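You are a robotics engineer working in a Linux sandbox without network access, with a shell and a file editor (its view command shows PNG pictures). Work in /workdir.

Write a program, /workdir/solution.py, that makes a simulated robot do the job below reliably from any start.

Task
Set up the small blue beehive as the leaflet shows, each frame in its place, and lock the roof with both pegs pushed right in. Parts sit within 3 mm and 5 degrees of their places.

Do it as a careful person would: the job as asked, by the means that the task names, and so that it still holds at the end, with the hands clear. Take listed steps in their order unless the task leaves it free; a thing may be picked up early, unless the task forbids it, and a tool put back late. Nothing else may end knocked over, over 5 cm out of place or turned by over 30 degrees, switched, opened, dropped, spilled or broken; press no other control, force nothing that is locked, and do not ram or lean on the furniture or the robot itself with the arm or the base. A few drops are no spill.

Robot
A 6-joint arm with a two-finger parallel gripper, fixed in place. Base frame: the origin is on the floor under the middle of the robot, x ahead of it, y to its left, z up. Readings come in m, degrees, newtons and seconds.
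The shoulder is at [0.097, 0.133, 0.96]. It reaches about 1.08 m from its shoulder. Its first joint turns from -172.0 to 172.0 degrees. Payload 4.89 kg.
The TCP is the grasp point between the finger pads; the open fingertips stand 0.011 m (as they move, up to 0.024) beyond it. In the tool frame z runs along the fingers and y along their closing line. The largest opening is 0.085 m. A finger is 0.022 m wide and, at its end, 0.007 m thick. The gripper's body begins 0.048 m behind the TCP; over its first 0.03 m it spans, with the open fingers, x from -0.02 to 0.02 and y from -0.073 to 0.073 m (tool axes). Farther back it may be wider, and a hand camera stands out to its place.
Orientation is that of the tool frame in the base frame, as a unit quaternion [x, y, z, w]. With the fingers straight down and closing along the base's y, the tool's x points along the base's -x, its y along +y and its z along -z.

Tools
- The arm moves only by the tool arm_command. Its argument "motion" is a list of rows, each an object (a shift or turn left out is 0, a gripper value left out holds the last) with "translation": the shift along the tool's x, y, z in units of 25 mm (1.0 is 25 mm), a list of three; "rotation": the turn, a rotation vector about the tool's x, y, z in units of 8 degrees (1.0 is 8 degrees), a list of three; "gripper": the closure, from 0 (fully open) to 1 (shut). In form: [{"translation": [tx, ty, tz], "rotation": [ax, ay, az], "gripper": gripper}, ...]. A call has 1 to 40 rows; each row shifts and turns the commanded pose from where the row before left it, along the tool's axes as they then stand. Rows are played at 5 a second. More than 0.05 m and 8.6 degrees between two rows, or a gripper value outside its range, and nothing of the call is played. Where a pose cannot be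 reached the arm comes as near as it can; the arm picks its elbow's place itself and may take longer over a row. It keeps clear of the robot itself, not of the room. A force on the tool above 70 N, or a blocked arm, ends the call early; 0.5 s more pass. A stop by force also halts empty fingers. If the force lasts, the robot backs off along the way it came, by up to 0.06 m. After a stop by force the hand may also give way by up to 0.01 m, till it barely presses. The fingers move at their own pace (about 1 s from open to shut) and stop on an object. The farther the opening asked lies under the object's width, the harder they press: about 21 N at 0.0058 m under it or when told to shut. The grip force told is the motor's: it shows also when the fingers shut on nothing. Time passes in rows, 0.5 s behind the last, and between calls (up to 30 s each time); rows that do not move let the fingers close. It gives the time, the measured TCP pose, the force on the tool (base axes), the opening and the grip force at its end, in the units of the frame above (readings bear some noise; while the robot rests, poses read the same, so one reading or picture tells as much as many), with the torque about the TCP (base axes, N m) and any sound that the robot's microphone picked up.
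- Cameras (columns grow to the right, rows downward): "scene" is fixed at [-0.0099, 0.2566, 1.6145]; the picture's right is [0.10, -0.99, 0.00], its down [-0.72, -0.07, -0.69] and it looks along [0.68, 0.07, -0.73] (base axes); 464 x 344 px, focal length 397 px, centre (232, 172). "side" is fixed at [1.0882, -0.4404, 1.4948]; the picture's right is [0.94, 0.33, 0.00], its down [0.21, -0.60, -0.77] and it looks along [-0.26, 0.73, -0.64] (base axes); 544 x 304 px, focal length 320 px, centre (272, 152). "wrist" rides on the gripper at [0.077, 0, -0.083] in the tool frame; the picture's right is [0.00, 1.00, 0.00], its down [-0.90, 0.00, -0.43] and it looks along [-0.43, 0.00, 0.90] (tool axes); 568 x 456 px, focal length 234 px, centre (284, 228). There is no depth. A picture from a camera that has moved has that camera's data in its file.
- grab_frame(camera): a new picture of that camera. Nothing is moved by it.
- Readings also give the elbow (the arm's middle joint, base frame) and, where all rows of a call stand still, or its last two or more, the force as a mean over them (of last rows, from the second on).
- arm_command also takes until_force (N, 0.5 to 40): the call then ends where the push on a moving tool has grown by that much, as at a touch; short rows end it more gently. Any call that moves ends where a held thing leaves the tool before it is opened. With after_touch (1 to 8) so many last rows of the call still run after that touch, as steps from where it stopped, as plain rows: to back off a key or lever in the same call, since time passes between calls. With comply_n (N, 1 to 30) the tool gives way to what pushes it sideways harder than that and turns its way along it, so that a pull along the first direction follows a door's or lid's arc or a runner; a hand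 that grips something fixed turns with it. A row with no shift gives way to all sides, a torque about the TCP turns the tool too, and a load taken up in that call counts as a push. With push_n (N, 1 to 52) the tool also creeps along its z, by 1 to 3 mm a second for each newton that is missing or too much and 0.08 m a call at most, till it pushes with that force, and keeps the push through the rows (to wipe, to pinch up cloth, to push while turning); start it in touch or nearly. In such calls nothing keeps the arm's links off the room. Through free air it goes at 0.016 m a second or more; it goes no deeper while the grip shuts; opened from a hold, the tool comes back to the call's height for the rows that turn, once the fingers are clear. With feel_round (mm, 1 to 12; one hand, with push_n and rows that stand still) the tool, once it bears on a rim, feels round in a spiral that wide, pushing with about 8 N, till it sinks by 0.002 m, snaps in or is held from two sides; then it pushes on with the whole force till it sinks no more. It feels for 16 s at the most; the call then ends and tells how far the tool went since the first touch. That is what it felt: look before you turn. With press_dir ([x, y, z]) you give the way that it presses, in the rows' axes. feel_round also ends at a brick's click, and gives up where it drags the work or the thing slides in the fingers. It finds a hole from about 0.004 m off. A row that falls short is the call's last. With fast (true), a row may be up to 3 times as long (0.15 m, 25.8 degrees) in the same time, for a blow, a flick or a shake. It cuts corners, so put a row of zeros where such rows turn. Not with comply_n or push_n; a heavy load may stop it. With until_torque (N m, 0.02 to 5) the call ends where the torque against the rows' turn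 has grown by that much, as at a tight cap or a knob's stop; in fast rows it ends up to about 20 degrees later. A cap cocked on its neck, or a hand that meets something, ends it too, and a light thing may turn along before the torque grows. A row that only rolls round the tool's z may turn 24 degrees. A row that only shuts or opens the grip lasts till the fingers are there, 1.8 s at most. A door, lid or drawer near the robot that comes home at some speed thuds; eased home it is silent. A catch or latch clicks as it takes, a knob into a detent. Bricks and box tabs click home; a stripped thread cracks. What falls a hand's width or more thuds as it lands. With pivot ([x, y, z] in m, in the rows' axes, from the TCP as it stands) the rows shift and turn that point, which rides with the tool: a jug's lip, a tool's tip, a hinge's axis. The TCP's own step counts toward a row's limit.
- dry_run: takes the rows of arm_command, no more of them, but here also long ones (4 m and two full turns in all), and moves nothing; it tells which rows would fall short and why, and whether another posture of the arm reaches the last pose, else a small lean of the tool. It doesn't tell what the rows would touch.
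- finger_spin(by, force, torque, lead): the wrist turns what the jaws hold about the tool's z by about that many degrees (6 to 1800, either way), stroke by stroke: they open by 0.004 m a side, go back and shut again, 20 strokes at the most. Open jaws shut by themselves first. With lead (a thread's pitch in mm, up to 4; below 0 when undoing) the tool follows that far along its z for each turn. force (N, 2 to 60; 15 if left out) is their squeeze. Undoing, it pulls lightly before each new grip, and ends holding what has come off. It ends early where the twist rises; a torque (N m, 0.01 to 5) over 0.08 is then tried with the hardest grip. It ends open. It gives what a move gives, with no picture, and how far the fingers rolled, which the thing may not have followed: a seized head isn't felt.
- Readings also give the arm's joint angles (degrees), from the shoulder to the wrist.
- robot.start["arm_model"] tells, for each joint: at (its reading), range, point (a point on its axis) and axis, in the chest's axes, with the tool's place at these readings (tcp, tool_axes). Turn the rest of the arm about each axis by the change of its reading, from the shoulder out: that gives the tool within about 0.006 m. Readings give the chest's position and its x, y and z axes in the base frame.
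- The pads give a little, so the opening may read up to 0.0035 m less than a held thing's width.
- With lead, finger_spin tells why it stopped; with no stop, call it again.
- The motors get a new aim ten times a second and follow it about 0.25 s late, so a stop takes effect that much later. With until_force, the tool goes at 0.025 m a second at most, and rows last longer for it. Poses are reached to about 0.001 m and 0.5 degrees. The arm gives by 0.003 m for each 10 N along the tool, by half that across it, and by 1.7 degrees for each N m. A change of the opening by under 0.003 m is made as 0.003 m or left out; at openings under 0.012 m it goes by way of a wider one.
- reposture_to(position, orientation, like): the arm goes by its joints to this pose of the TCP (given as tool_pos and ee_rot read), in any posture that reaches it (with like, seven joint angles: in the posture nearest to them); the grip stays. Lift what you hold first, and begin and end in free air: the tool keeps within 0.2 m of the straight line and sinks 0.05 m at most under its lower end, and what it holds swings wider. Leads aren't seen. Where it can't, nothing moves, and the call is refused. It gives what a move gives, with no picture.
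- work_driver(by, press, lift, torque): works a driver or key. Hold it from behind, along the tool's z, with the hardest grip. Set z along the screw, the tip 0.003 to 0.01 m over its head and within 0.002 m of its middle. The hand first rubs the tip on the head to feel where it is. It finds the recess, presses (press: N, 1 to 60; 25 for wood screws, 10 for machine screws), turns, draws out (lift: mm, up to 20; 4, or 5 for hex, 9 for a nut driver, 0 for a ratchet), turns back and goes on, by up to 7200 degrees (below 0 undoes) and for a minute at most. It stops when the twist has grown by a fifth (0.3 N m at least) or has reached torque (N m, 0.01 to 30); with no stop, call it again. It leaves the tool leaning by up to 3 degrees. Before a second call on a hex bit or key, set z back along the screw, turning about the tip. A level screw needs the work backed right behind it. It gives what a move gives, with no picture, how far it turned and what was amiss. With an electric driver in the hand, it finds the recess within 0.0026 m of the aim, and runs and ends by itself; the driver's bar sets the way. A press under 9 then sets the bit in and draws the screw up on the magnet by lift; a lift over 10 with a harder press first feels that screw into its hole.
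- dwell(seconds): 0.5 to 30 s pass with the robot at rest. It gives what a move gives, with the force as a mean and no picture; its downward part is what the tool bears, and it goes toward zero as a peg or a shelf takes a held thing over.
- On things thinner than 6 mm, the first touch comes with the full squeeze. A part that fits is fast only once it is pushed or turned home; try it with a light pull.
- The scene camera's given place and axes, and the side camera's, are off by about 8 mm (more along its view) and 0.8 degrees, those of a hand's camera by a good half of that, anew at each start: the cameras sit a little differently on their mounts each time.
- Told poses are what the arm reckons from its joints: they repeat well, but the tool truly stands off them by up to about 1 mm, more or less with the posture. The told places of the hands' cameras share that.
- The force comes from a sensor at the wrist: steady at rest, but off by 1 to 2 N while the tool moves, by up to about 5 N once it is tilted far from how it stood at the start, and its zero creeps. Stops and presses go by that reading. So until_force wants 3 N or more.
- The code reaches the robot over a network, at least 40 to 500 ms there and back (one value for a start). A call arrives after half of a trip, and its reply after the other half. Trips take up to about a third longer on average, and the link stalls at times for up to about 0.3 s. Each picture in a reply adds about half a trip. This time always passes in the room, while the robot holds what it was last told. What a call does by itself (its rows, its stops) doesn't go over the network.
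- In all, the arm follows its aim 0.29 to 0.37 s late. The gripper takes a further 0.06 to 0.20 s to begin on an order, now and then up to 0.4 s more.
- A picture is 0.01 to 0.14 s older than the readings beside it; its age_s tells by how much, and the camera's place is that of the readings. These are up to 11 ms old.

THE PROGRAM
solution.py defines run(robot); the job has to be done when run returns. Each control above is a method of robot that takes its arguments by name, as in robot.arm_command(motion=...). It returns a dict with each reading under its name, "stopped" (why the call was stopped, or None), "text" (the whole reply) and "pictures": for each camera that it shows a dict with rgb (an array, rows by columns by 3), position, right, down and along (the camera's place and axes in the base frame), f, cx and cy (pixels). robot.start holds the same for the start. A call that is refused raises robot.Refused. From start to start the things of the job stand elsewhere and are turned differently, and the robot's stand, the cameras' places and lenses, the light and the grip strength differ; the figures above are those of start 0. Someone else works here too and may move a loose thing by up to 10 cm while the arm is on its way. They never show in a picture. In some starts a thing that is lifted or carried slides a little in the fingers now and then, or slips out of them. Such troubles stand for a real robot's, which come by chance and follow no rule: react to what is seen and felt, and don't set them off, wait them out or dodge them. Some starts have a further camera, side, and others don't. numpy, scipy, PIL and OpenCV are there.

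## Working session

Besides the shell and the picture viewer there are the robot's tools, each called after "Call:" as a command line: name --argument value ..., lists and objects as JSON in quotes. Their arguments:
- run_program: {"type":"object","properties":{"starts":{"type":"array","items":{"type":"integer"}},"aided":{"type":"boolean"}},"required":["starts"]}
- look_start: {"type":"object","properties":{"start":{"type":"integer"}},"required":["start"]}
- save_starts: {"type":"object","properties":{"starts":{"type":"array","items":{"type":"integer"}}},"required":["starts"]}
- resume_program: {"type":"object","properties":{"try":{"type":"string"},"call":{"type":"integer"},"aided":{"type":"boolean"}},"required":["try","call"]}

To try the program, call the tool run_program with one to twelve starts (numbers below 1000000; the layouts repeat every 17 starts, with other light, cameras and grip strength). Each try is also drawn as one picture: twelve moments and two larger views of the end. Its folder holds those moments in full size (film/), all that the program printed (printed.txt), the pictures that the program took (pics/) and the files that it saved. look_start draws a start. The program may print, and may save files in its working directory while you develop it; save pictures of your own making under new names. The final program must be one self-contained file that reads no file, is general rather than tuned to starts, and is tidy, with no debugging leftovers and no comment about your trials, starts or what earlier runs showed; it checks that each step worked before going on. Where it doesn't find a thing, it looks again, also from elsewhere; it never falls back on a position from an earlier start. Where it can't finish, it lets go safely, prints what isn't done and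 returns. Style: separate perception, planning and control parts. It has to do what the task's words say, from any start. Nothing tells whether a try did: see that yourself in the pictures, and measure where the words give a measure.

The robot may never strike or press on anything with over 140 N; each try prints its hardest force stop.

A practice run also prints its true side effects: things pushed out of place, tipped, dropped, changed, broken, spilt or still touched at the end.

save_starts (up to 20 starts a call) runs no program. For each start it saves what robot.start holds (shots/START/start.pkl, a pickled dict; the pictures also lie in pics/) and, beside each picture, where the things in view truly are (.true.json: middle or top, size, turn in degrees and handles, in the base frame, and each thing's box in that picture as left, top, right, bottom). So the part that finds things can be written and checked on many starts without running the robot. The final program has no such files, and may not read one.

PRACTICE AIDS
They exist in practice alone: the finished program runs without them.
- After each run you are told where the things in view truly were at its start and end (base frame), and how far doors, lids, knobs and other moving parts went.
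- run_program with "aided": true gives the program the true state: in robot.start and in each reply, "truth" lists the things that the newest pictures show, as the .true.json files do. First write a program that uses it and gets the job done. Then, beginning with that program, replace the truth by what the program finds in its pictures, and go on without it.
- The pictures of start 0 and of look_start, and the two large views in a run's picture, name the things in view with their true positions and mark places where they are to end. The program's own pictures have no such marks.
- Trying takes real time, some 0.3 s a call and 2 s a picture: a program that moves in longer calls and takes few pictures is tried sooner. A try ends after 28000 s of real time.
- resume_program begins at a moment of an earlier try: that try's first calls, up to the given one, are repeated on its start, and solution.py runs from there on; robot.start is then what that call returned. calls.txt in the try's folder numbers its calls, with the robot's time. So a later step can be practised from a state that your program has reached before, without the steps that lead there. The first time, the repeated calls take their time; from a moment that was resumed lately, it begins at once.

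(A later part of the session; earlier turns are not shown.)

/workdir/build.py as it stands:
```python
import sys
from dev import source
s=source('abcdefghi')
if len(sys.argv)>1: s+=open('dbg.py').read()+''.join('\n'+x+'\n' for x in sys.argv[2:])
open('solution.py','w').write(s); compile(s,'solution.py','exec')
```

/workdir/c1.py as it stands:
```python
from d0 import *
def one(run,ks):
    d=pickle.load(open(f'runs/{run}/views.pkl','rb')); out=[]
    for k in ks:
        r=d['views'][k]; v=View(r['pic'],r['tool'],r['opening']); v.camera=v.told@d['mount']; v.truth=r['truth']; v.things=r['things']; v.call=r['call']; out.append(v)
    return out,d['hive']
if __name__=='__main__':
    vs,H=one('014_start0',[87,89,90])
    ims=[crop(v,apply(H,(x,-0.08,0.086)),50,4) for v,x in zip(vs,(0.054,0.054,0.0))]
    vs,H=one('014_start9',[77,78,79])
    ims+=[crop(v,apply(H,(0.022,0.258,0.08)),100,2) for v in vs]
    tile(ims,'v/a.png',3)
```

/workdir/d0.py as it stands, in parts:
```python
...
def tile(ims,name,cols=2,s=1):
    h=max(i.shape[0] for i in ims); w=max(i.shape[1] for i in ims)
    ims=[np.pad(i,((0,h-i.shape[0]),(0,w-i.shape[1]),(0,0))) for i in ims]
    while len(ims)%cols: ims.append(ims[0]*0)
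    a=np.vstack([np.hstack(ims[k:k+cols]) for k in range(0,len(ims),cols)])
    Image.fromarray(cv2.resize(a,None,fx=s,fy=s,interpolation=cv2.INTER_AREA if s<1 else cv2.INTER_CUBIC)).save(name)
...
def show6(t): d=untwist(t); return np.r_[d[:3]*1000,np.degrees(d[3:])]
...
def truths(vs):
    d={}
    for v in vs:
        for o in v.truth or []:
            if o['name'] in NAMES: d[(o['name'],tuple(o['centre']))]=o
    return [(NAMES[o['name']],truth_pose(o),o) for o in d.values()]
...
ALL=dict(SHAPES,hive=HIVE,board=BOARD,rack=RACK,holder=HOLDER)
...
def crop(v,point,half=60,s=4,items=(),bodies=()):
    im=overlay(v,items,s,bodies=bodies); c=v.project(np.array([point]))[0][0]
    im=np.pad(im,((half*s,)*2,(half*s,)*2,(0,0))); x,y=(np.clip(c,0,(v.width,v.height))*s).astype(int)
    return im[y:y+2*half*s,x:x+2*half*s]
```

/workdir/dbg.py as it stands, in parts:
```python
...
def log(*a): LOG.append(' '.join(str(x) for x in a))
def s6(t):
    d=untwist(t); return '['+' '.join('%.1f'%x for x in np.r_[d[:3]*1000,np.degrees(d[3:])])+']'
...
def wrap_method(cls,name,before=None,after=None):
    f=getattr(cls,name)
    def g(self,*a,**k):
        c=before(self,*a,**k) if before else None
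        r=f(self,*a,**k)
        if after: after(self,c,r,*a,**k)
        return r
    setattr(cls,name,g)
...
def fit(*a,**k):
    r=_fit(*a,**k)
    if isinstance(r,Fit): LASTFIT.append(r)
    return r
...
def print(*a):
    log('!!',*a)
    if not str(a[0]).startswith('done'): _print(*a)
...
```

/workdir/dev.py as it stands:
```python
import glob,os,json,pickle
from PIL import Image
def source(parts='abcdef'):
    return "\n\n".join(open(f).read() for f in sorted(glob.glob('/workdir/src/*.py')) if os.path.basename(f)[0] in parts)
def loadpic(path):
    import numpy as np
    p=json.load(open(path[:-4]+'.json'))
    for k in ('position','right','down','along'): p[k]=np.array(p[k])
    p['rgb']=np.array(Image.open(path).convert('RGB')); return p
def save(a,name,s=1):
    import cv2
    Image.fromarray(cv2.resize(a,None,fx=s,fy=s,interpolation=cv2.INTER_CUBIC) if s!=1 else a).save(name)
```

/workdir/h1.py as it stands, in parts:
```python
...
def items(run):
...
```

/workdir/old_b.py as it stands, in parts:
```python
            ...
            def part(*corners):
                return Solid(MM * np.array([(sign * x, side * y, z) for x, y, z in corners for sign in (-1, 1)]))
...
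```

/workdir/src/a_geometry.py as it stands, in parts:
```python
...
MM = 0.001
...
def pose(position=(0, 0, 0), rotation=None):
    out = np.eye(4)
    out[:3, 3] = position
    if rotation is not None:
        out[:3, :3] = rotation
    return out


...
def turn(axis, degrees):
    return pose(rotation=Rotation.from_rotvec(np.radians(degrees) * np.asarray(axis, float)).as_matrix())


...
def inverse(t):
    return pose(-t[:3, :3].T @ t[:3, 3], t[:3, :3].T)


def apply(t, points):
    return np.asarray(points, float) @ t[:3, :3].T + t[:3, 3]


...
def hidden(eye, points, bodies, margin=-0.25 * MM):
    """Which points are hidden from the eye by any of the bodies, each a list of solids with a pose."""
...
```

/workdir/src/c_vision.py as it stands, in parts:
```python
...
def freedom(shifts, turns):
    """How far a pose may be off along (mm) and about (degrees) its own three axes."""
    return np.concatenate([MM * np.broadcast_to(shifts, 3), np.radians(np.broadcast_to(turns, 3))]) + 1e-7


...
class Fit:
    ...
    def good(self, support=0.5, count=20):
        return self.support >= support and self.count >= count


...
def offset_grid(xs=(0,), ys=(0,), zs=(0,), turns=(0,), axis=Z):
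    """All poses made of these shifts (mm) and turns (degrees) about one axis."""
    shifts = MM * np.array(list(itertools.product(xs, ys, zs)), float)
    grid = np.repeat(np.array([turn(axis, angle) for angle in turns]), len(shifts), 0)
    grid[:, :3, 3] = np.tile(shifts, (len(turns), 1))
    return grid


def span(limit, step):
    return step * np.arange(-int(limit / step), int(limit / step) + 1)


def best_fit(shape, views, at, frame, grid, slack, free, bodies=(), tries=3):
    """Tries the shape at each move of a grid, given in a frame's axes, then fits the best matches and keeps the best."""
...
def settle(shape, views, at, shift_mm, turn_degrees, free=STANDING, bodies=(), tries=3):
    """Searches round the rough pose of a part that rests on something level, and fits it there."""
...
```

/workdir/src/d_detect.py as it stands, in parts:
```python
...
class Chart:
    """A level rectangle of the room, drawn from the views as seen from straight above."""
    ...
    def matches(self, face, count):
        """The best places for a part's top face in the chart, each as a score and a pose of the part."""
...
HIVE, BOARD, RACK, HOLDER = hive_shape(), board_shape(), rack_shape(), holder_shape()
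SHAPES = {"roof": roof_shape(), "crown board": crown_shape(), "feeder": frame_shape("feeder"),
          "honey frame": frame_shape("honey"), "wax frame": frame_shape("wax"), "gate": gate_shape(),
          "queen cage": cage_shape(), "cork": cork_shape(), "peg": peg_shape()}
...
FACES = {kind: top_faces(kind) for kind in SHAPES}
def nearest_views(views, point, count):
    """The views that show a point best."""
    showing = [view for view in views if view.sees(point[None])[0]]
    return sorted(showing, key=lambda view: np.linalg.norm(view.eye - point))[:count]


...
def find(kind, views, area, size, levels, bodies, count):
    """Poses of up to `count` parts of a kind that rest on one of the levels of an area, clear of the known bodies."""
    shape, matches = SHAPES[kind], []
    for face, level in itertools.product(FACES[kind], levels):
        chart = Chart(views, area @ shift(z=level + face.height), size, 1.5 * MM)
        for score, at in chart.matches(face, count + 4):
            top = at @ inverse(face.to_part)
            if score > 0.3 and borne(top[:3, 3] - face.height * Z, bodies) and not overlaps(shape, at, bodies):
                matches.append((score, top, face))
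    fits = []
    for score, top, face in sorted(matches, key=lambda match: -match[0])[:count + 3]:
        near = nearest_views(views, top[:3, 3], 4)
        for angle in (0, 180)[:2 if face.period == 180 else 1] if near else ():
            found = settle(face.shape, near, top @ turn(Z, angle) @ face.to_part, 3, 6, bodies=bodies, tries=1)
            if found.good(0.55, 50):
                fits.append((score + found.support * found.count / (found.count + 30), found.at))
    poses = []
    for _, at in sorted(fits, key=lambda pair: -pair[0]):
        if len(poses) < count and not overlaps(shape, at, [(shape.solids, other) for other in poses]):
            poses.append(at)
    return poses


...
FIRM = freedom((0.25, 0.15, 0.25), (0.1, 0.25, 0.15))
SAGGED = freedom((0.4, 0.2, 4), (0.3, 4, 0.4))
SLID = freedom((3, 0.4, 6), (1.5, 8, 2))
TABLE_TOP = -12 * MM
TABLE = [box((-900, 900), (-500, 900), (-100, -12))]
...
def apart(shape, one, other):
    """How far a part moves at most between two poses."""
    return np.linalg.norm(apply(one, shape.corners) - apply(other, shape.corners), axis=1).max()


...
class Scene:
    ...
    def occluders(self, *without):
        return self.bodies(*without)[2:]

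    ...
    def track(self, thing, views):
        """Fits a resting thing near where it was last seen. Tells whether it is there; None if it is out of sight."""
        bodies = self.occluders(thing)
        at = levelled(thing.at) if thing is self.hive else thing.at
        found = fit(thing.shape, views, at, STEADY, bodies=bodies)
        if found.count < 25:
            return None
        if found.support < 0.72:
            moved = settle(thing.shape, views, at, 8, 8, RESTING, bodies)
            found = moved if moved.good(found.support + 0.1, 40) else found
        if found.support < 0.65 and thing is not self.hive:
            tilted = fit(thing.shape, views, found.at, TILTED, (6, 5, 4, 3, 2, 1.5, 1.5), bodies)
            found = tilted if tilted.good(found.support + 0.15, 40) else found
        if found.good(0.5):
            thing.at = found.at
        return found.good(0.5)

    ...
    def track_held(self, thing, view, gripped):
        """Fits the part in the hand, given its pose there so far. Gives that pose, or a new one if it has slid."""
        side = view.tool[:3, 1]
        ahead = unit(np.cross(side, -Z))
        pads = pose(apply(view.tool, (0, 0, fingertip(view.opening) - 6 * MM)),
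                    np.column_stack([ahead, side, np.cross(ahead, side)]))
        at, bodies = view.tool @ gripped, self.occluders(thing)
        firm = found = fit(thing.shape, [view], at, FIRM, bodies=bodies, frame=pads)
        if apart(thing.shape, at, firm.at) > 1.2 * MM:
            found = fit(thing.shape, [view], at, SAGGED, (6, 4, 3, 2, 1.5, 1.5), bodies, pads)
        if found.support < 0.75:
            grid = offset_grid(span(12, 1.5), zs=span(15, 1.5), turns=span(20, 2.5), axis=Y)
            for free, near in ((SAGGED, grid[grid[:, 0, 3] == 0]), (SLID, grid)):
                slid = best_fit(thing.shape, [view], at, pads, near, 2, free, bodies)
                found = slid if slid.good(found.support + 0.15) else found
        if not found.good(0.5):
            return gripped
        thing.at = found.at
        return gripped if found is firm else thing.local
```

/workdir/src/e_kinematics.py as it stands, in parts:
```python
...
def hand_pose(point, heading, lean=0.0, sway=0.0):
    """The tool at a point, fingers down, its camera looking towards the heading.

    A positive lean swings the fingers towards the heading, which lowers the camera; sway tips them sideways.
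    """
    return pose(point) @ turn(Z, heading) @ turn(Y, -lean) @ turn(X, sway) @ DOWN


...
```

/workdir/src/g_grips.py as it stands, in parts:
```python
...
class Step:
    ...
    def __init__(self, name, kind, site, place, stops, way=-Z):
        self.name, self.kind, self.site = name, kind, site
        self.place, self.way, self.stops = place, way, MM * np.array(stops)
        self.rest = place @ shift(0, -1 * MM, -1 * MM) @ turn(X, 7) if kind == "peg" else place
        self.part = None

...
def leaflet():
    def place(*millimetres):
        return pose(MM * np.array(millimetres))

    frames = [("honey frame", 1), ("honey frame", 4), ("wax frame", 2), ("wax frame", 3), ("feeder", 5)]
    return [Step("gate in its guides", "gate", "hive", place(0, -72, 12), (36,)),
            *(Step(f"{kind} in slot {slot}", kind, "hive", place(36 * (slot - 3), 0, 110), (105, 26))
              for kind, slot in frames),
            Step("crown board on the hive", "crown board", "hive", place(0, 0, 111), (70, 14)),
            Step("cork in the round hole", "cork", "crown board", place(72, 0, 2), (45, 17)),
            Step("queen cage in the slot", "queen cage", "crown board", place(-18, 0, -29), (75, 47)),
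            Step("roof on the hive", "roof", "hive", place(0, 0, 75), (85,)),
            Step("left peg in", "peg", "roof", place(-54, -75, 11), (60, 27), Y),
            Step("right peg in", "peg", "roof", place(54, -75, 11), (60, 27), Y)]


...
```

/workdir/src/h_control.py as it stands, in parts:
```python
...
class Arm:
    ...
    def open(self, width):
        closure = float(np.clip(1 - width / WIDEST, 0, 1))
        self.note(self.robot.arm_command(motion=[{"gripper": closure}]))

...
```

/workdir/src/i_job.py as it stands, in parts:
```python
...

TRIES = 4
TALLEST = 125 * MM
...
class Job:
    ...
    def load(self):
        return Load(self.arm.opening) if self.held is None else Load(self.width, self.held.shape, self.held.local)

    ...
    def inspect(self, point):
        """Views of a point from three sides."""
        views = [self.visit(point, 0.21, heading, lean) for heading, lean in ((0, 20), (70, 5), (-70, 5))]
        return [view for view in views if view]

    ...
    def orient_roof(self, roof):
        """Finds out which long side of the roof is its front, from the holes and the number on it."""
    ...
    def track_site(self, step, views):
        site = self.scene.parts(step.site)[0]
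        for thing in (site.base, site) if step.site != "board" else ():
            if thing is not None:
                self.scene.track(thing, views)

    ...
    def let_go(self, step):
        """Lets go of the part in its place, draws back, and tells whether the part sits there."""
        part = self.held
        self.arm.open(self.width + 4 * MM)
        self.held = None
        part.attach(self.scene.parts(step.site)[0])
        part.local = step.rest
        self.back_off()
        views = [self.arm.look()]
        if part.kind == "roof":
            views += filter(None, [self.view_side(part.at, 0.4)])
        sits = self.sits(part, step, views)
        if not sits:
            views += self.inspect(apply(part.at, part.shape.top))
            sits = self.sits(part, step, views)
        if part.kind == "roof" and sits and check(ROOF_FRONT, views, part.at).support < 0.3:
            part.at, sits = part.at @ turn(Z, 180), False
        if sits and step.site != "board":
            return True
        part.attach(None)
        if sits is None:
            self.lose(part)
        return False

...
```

```bash
cd /workdir && cat > s1.py <<'EOF'
from c1 import *
import sys
run=sys.argv[1]
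vs,H=one(run,range(0,16))
tile([vs[k].rgb for k in (7,8,13,14)],'v/a.png',2)
T=truths(vs)
for n,at,o in T:
    kind={'feeder':'feeder','gate':'gate','cage':'queen cage'}.get(n)
    if not kind: continue
    face=FACES[kind][0]
    top=at@inverse(face.to_part)
    ch=Chart(vs,pose(top[:3,3])@turn(Z,-45),(0.2,0.2),1.5*MM)
    m=ch.matches(face,2)
    c=ch.colours; i,j=ch.counts[::-1]//2
    print(kind,[(round(s,2),show6(inverse(at)@a).round(0)) for s,a in m],'cover %.2f'%ch.cover[i,j],'redder %.1f yellower %.1f light %.2f'%(c.redder[i,j],c.yellower[i,j],c.light[i,j]))
    near=nearest_views(vs,top[:3,3],4); f=settle(face.shape,near,m[0][1],3,6,tries=1); print('   ',f.support,f.count)
EOF
python s1.py 014_start4; python s1.py 014_start0; python s1.py 014_start4 >/dev/null
```

```text
feeder [(0.51, array([-1., -1.,  0.,  0.,  0.,  0.])), (0.28, array([  1., -14.,   0.,   0.,   0.,   0.]))] cover 2.59 redder -12.3 yellower 16.3 light 0.15
    0.5487804878048781 738
gate [(0.31, array([1., 1., 0., 0., 0., 0.])), (0.19, array([-23.,   2.,   0.,   0.,   0.,   0.]))] cover 2.78 redder 9.0 yellower 16.9 light 1.05
    0.573170731707317 492
queen cage [(0.59, array([ 1.,  0.,  0.,  0.,  0., -9.])), (0.24, array([-8., 12.,  0.,  0.,  0., 81.]))] cover 2.09 redder 13.4 yellower -0.9 light 1.31
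    0.5368663594470046 434
feeder [(0.58, array([ 1., -1.,  0.,  0.,  0.,  0.])), (0.31, array([ 2., 13.,  0.,  0.,  0.,  0.]))] cover 2.74 redder -9.5 yellower 13.1 light 0.16
    0.6696315120711563 787
gate [(0.45, array([-1.,  1.,  0.,  0.,  0.,  0.])), (0.26, array([16., -2.,  0.,  0.,  0.,  0.]))] cover 2.84 redder 9.0 yellower 19.8 light 1.04
    0.7682481751824818 548
queen cage [(0.71, array([ 52.,  -1.,  28.,  69., -65., -74.])), (0.69, array([  50.,   -2.,    1., -121.,   -4.,  130.]))] cover 3.04 redder 19.6 yellower 0.2 light 0.75
    0.46551724137931033 580
```

View /workdir/v/a.png

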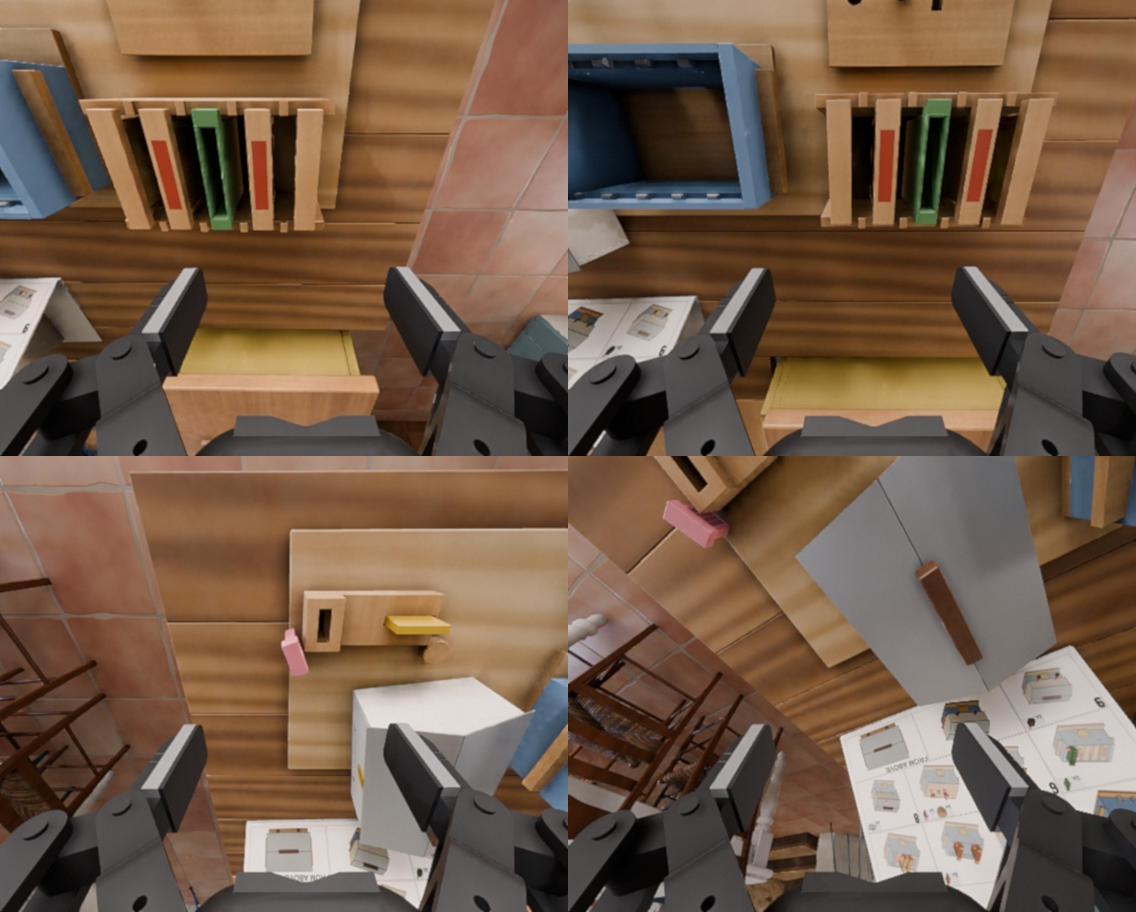

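```bash
cd /workdir && python - <<'EOF'
from c1 import *
vs,H=one('014_start4',[46,47,49,50])
p=apply(H,(0.146,-0.078,0.023))
ims=[crop(v,p,h,s,items=[(SHAPES['gate'],at) for n,at in v.things if n=='gate']) for v,h,s in zip(vs,(50,100,100,100),(4,2,2,2))]
tile(ims[:3],'v/a.png',3); print([o for o in vs[0].truth if 'gate' in o['name']])
EOF
```

```text
[{'name': 'entrance gate', 'centre': [0.792, 0.252, 0.776], 'size': [0.048, 0.008, 0.052], 'yaw': 142.0, 'tilt': 90, 'foot_top_z': [0.752, 0.8]}]
```

View /workdir/v/a.png

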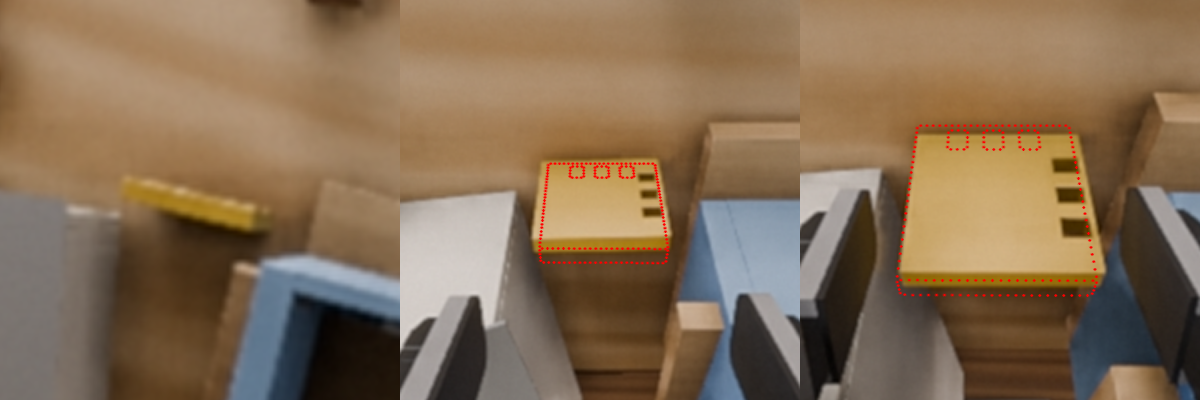

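```bash
cd /workdir && python - <<'EOF'
from c1 import *
import pickle
d=pickle.load(open('runs/014_start0/views.pkl','rb')); H=d['hive']
best={}
for k,r in enumerate(d['views'][:55]):
    eye=np.array(r['pic']['position'])
    for n,at in r['things']:
        if n in('honey frame','wax frame','feeder'):
            c=apply(at,(0,0,-0.045)); l=apply(inverse(at),eye)-(0,0,-0.045); dist=np.linalg.norm(l)
            v=None
            s=abs(l[0])/dist/dist
            others=[(ALL[m].solids,a) for m,a in r['things'] if a is not at]
            if hidden(eye,np.array([apply(at,(0.012*np.sign(l[0]),0,-0.05))]),others)[0]: continue
            p=r['pic']; q=c-eye; z=q@p['along']
            if z<0.02 or abs(q@p['right']/z)>1.0 or not -0.9<q@p['down']/z<0.3: continue
            best.setdefault(n,[]).append((s,k,c))
ims=[]
for n,l in best.items():
    for s,k,c in sorted(l,key=lambda x:-x[0])[:2]:
        v=one('014_start0',[k])[0][0]; ims.append(crop(v,c,66,3)); print(n,k,s)
tile(ims,'v/a.png',3)
EOF
```

```text
wax frame 27 3.0307812051579504
wax frame 31 2.1513835533955277
feeder 32 2.6479501478596026
feeder 33 2.6223710937251314
honey frame 29 2.3639988853376743
honey frame 35 1.8434997464408471
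```

View /workdir/v/a.png

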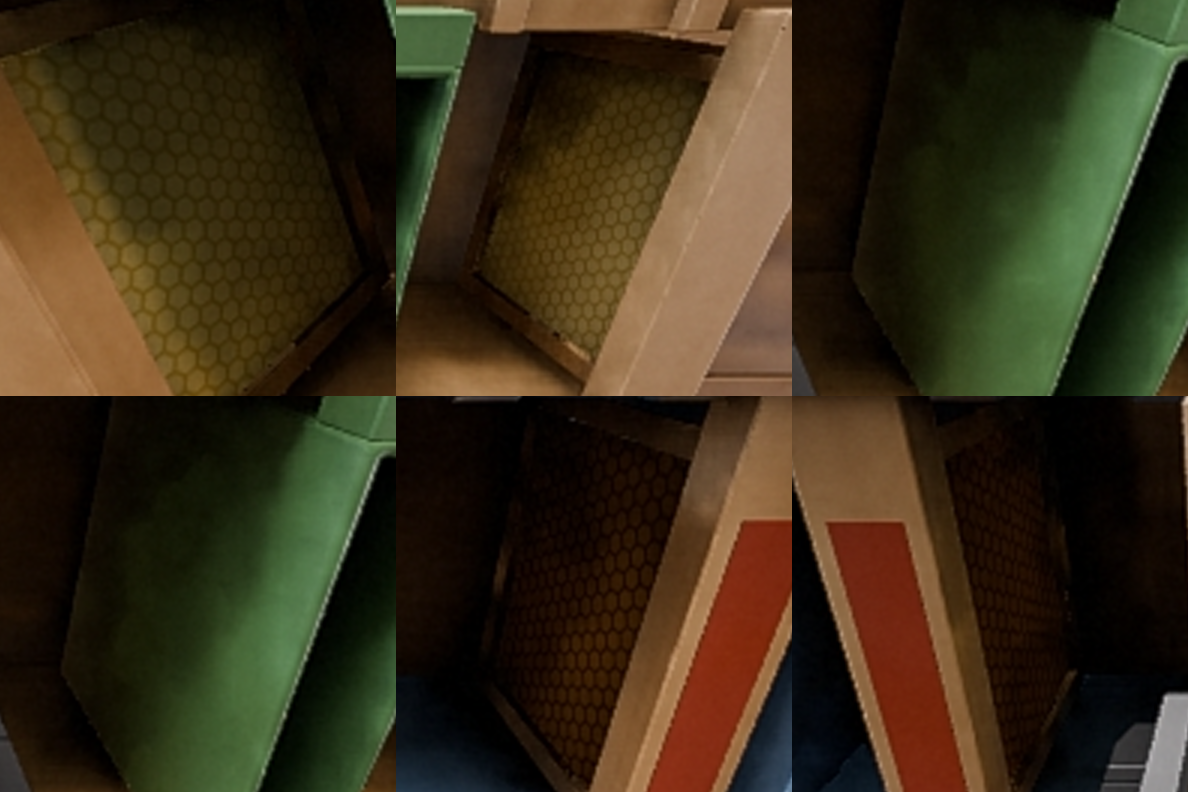

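```bash
cd /workdir && cp -r src src_014 && python - <<'EOF'
import re
def sub(f,a,b,n=1):
    s=open(f).read(); assert s.count(a)>=1,(f,a); open(f,'w').write(s.replace(a,b,n))
G,D,J='src/g_grips.py','src/d_detect.py','src/i_job.py'
sub(G,'if kind == "peg" else place','if site == "roof" else place')
sub(G,'place(0, -72, 12), (36,))','place(0, -72, 12), (110, 36))')
# held parts
s=open(D).read(); i=s.index('        at, bodies = view.tool @ gripped')
s=s[:i]+'''        at, bodies = view.tool @ gripped, self.occluders(thing)
        firm = found = fit(thing.shape, [view], at, FIRM, bodies=bodies, frame=pads)
        for enough, free, grid in SLIDES + TWISTS * (thing.kind == "crown board"):
            if found.support < enough:
                slid = best_fit(thing.shape, [view], at, pads, grid, 2, free, bodies)
                better = slid.good(found.support + 0.1) and apart(thing.shape, found.at, slid.at) > 1.3 * MM
                found = slid if better else found
        if not found.good(0.5):
            return gripped
        thing.at = found.at
        return gripped if found is firm else thing.local
'''
open(D,'w').write(s)
sub(D,'''SAGGED = freedom((0.4, 0.2, 4), (0.3, 4, 0.4))
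SLID = freedom((3, 0.4, 6), (1.5, 8, 2))
''','''SLIDES = [(0.92, freedom((0.4, 0.2, 4), (0.3, 1, 0.4)), offset_grid(zs=span(9, 1.5) - 6)),
          (0.8, freedom((0.4, 0.2, 4), (0.3, 4, 0.4)), offset_grid(zs=span(12, 1.5) - 3, turns=span(20, 2.5), axis=Y)),
          (0.7, freedom((3, 0.4, 6), (1.5, 8, 2)),
           offset_grid(span(12, 1.5), zs=span(12, 1.5) - 3, turns=span(20, 2.5), axis=Y))]
TWISTS = [(0.8, freedom((1, 0.4, 4), (1, 3, 10)), offset_grid(zs=span(6, 1.5) - 3, turns=span(30, 1)))]
''')
sub(D,'''        if found.count < 25:
            return None''','''        if found.count < (120 if thing is self.hive else 25):
            return None''')
sub(D,'''            if found.good(0.55, 50):''','''            if found.good(max(0.45, 0.85 - score), 50):''')
sub(D,'if score > 0.3 and borne','if score > 0.26 and borne')
sub(J,'''                if part.kind == "roof":
                    self.orient_roof(part)''','''                if part.kind == "roof":
                    self.track_site(self.steps[6], self.inspect(apply(self.scene.hive.at, HIVE.top)))
                    self.orient_roof(part)''')
sub(J,'TRIES = 4','TRIES = 7')
EOF
grep -n "def top\|self.top\|self.middle" src/a_geometry.py; sed -n 95,270p src/a_geometry.py
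```

```text
110:        self.low, self.middle, self.high = self.corners.min(0), self.corners.mean(0), self.corners.max(0)
111:        self.radius = np.linalg.norm(self.corners - self.middle, axis=1).max()
231:        self.middle = (self.corners.min(0) + self.corners.max(0)) / 2
232:        self.top = np.array([*self.middle[:2], self.corners[:, 2].max()])
233:        self.radius = np.linalg.norm(self.corners - self.middle, axis=1).max()


def camera_pose(picture):
    u, _, vt = np.linalg.svd(np.column_stack([picture["right"], picture["down"], picture["along"]]))
    return pose(picture["position"], u @ vt)


class Solid:
    """A convex body, kept as its corners and as the planes that bound it."""

    def __init__(self, corners):
        self.corners = np.asarray(corners, float)
        hull = ConvexHull(self.corners)
        self.planes = hull.equations[np.unique(np.round(hull.equations, 6), axis=0, return_index=True)[1]]
        self.triangles = self.corners[hull.simplices]
        self.low, self.middle, self.high = self.corners.min(0), self.corners.mean(0), self.corners.max(0)
        self.radius = np.linalg.norm(self.corners - self.middle, axis=1).max()

    def hides(self, eye, points, margin):
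        """Which of the points lie behind the solid, grown by the margin, as seen from the eye."""
        start = self.planes[:, :3] @ eye + self.planes[:, 3] - margin
        rate = (points - eye) @ self.planes[:, :3].T
        rate[np.abs(rate) < 1e-12] = 1e-12
        cross = -start / rate
        enter = np.where(rate < 0, cross, 0.0).max(1)
        leave = np.where(rate > 0, cross, 1.0).min(1)
        return np.maximum(enter, 0.0) < np.minimum(leave, 1.0)

    def distance(self, points):
        """A lower bound of each point's distance from the solid; below zero inside it."""
        planes = (self.planes[:, :3] @ points.T + self.planes[:, 3:]).max(0)
        beyond = np.maximum(np.maximum(self.low - points, points - self.high), 0)
        return np.where(planes > 0, np.maximum(planes, np.sqrt(np.einsum("ij,ij->i", beyond, beyond))), planes)

    def surface(self, spacing):
        """The corners, and points all over the faces about this far apart."""
        points = [self.corners]
        for a, b, c in self.triangles:
            count = int(np.ceil(2 * np.linalg.norm([a - b, b - c, c - a], axis=1).max() / spacing))
            i, j = np.triu_indices(count + 1)
            points.append(a + np.outer(i / count, b - a) + np.outer(1 - j / count, c - a))
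        points = np.vstack(points)
        cells = np.unique(np.floor(points / spacing).astype(int), axis=0, return_index=True)[1]
        return points[np.union1d(cells, np.arange(len(self.corners)))]


def box(xs, ys, zs):
    """A solid box from its limits in millimetres."""
    return Solid(MM * np.array(list(itertools.product(xs, ys, zs)), float))


class Shape:
    """A rigid part as the camera meets it: points along its edges and the solids that hide things.

    All measures are given in millimetres, in the part's own frame.
    """

    CONVEX, CONCAVE, SMOOTH = range(3)

    def __init__(self, spacing):
        self.spacing = spacing
        self.solids = []
        self.rows = []
        self.tags = []

    def edge(self, a, b, normal, other, kind=CONVEX, tag=""):
        """A straight edge between the faces with these two outward normals."""
        a, b = np.array(a, float), np.array(b, float)
        length = np.linalg.norm(b - a)
        count = max(1, int(round(length / self.spacing)))
        for share in (np.arange(count) + 0.5) / count:
            self.rows.append([*(MM * (a + share * (b - a))), *unit(b - a), *unit(normal), *unit(other),
                              kind, len(self.tags)])
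        self.tags.append(tag)

    def outline(self, corners, normal, tag=""):
        """The closed outline of a mark or a hole on a face."""
        for a, b in zip(corners, np.roll(corners, -1, 0)):
            self.edge(a, b, normal, normal, tag=tag)

    def ring(self, centre, axis, radius, solid_side=False, tag=""):
        """A round edge on the face that the axis stands on."""
        axis = np.array(axis, float)
        u = unit(np.cross(axis, X if abs(axis[0]) < 0.9 else Y))
        v = np.cross(axis, u)
        count = max(24, int(2 * np.pi * radius / self.spacing))
        for angle in np.arange(count) * 2 * np.pi / count:
            out = np.cos(angle) * u + np.sin(angle) * v
            self.rows.append([*(MM * (np.array(centre) + radius * out)), *np.cross(axis, out), *axis,
                              *(out if solid_side else axis), self.CONVEX, len(self.tags)])
        self.tags.append(tag)

    def block(self, xs, ys, zs, skip=(), tag="", inset=0.0):
        """A box with its edges, but for those of the faces named in skip, such as "-z".

        The inset is the radius of rounded edges; they are then taken at the middle of the rounding.
        """
        limits = np.array([xs, ys, zs], float)
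        self.solids.append(box(*(limits + 0.3 * inset * np.array([1, -1]))))
        for along in range(3):
            i, j = (along + 1) % 3, (along + 2) % 3
            for si, sj in itertools.product((0, 1), repeat=2):
                if "-+"[si] + "xyz"[i] in skip or "-+"[sj] + "xyz"[j] in skip:
                    continue
                ni, nj = np.eye(3)[i] * (2 * si - 1), np.eye(3)[j] * (2 * sj - 1)
                ends = np.zeros((2, 3))
                ends[:, along] = limits[along] + inset * np.array([1, -1])
                ends[:, i], ends[:, j] = limits[i, si], limits[j, sj]
                self.edge(*(ends - 0.3 * inset * (ni + nj)), ni, nj, tag=tag)

    def rod(self, a, b, radius, ends, tag=""):
        """A cylinder from a to b with its contours; ends gives the radius of each end's round edge, if it shows."""
        a, b = np.array(a, float), np.array(b, float)
        axis = unit(b - a)
        u = unit(np.cross(axis, X if abs(axis[0]) < 0.9 else Y))
        v = np.cross(axis, u)

        def out(angle):
            return np.cos(angle) * u + np.sin(angle) * v

        step = 2 * np.pi / 36
        for angle in np.arange(36) * step:
            self.edge(a + radius * out(angle), b + radius * out(angle),
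                      out(angle - step / 2), out(angle + step / 2), self.SMOOTH, tag)
        for end, sign, end_radius in zip((a, b), (-1, 1), ends):
            if end_radius:
                self.ring(end, sign * axis, end_radius, True, tag)
        self.solids.append(Solid([MM * (end + radius * out(angle)) for end in (a, b)
                                  for angle in np.arange(12) * np.pi / 6]))

    def finish(self):
        table = np.array(self.rows).reshape(-1, 14)
        self.points, self.tangents, self.normals, self.others = np.split(table[:, :12], 4, axis=1)
        self.kinds, self.edges = table[:, 12].astype(int), table[:, 13].astype(int)
        self.point_tags = np.array(self.tags)[self.edges]
        self.corners = np.vstack([solid.corners for solid in self.solids])
        self.middle = (self.corners.min(0) + self.corners.max(0)) / 2
        self.top = np.array([*self.middle[:2], self.corners[:, 2].max()])
        self.radius = np.linalg.norm(self.corners - self.middle, axis=1).max()
        return self

    def only(self, *tags):
        """The same part with only the edges that bear these tags."""
        part = Shape(self.spacing)
        part.solids, part.tags = self.solids, self.tags
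        part.rows = [row for row in self.rows if self.tags[row[-1]] in tags]
        return part.finish()

    def surface(self):
        return np.vstack([solid.surface(2.5 * self.spacing * MM) for solid in self.solids])

    def facing(self, eye):
        """Which edge points are turned towards an eye given in the part's frame."""
        sight = unit(eye - self.points)
        one = np.einsum("ij,ij->i", sight, self.normals)
        two = np.einsum("ij,ij->i", sight, self.others)
        return np.select([self.kinds == self.CONVEX, self.kinds == self.CONCAVE],
                         [np.maximum(one, two) > 0.05, np.minimum(one, two) > 0.05], one * two <= 0)


def hidden(eye, points, bodies, margin=-0.25 * MM):
    """Which points are hidden from the eye by any of the bodies, each a list of solids with a pose."""
    out = np.zeros(len(points), bool)
    if len(points) == 0:
        return out
    for solids, at in bodies:
        back = inverse(at)
        local_eye, local = apply(back, eye), apply(back, points)
        rays = unit(local - local_eye)
        for solid in solids:
            to_middle = solid.middle - local_eye
            near = ~out & (to_middle @ to_middle - (rays @ to_middle) ** 2 < (solid.radius + abs(margin)) ** 2)
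            if near.any():
                out[near] = solid.hides(local_eye, local[near], margin)
    return out
```

```bash
cd /workdir && sed -i 's/span(9, 1.5) - 6/span(9, 1.5) + 6/; s/span(12, 1.5) - 3/span(12, 1.5) + 3/g; s/span(6, 1.5) - 3/span(6, 1.5) + 3/' src/d_detect.py && grep -n "span(.*) + [36]" src/d_detect.py | wc -l && cat >> dbg.py <<'EOF'
wrap_method(Job,'recover',before=lambda self: log(f'   recover held={self.held and self.held.kind} tool',s6(inverse(self.scene.bench)@self.arm.at@inverse(hand_pose((0,0,0),90)))))
EOF
python build.py d && rm -rf runs/00[2-7]* runs/010* runs/011*
```

```text
4
```

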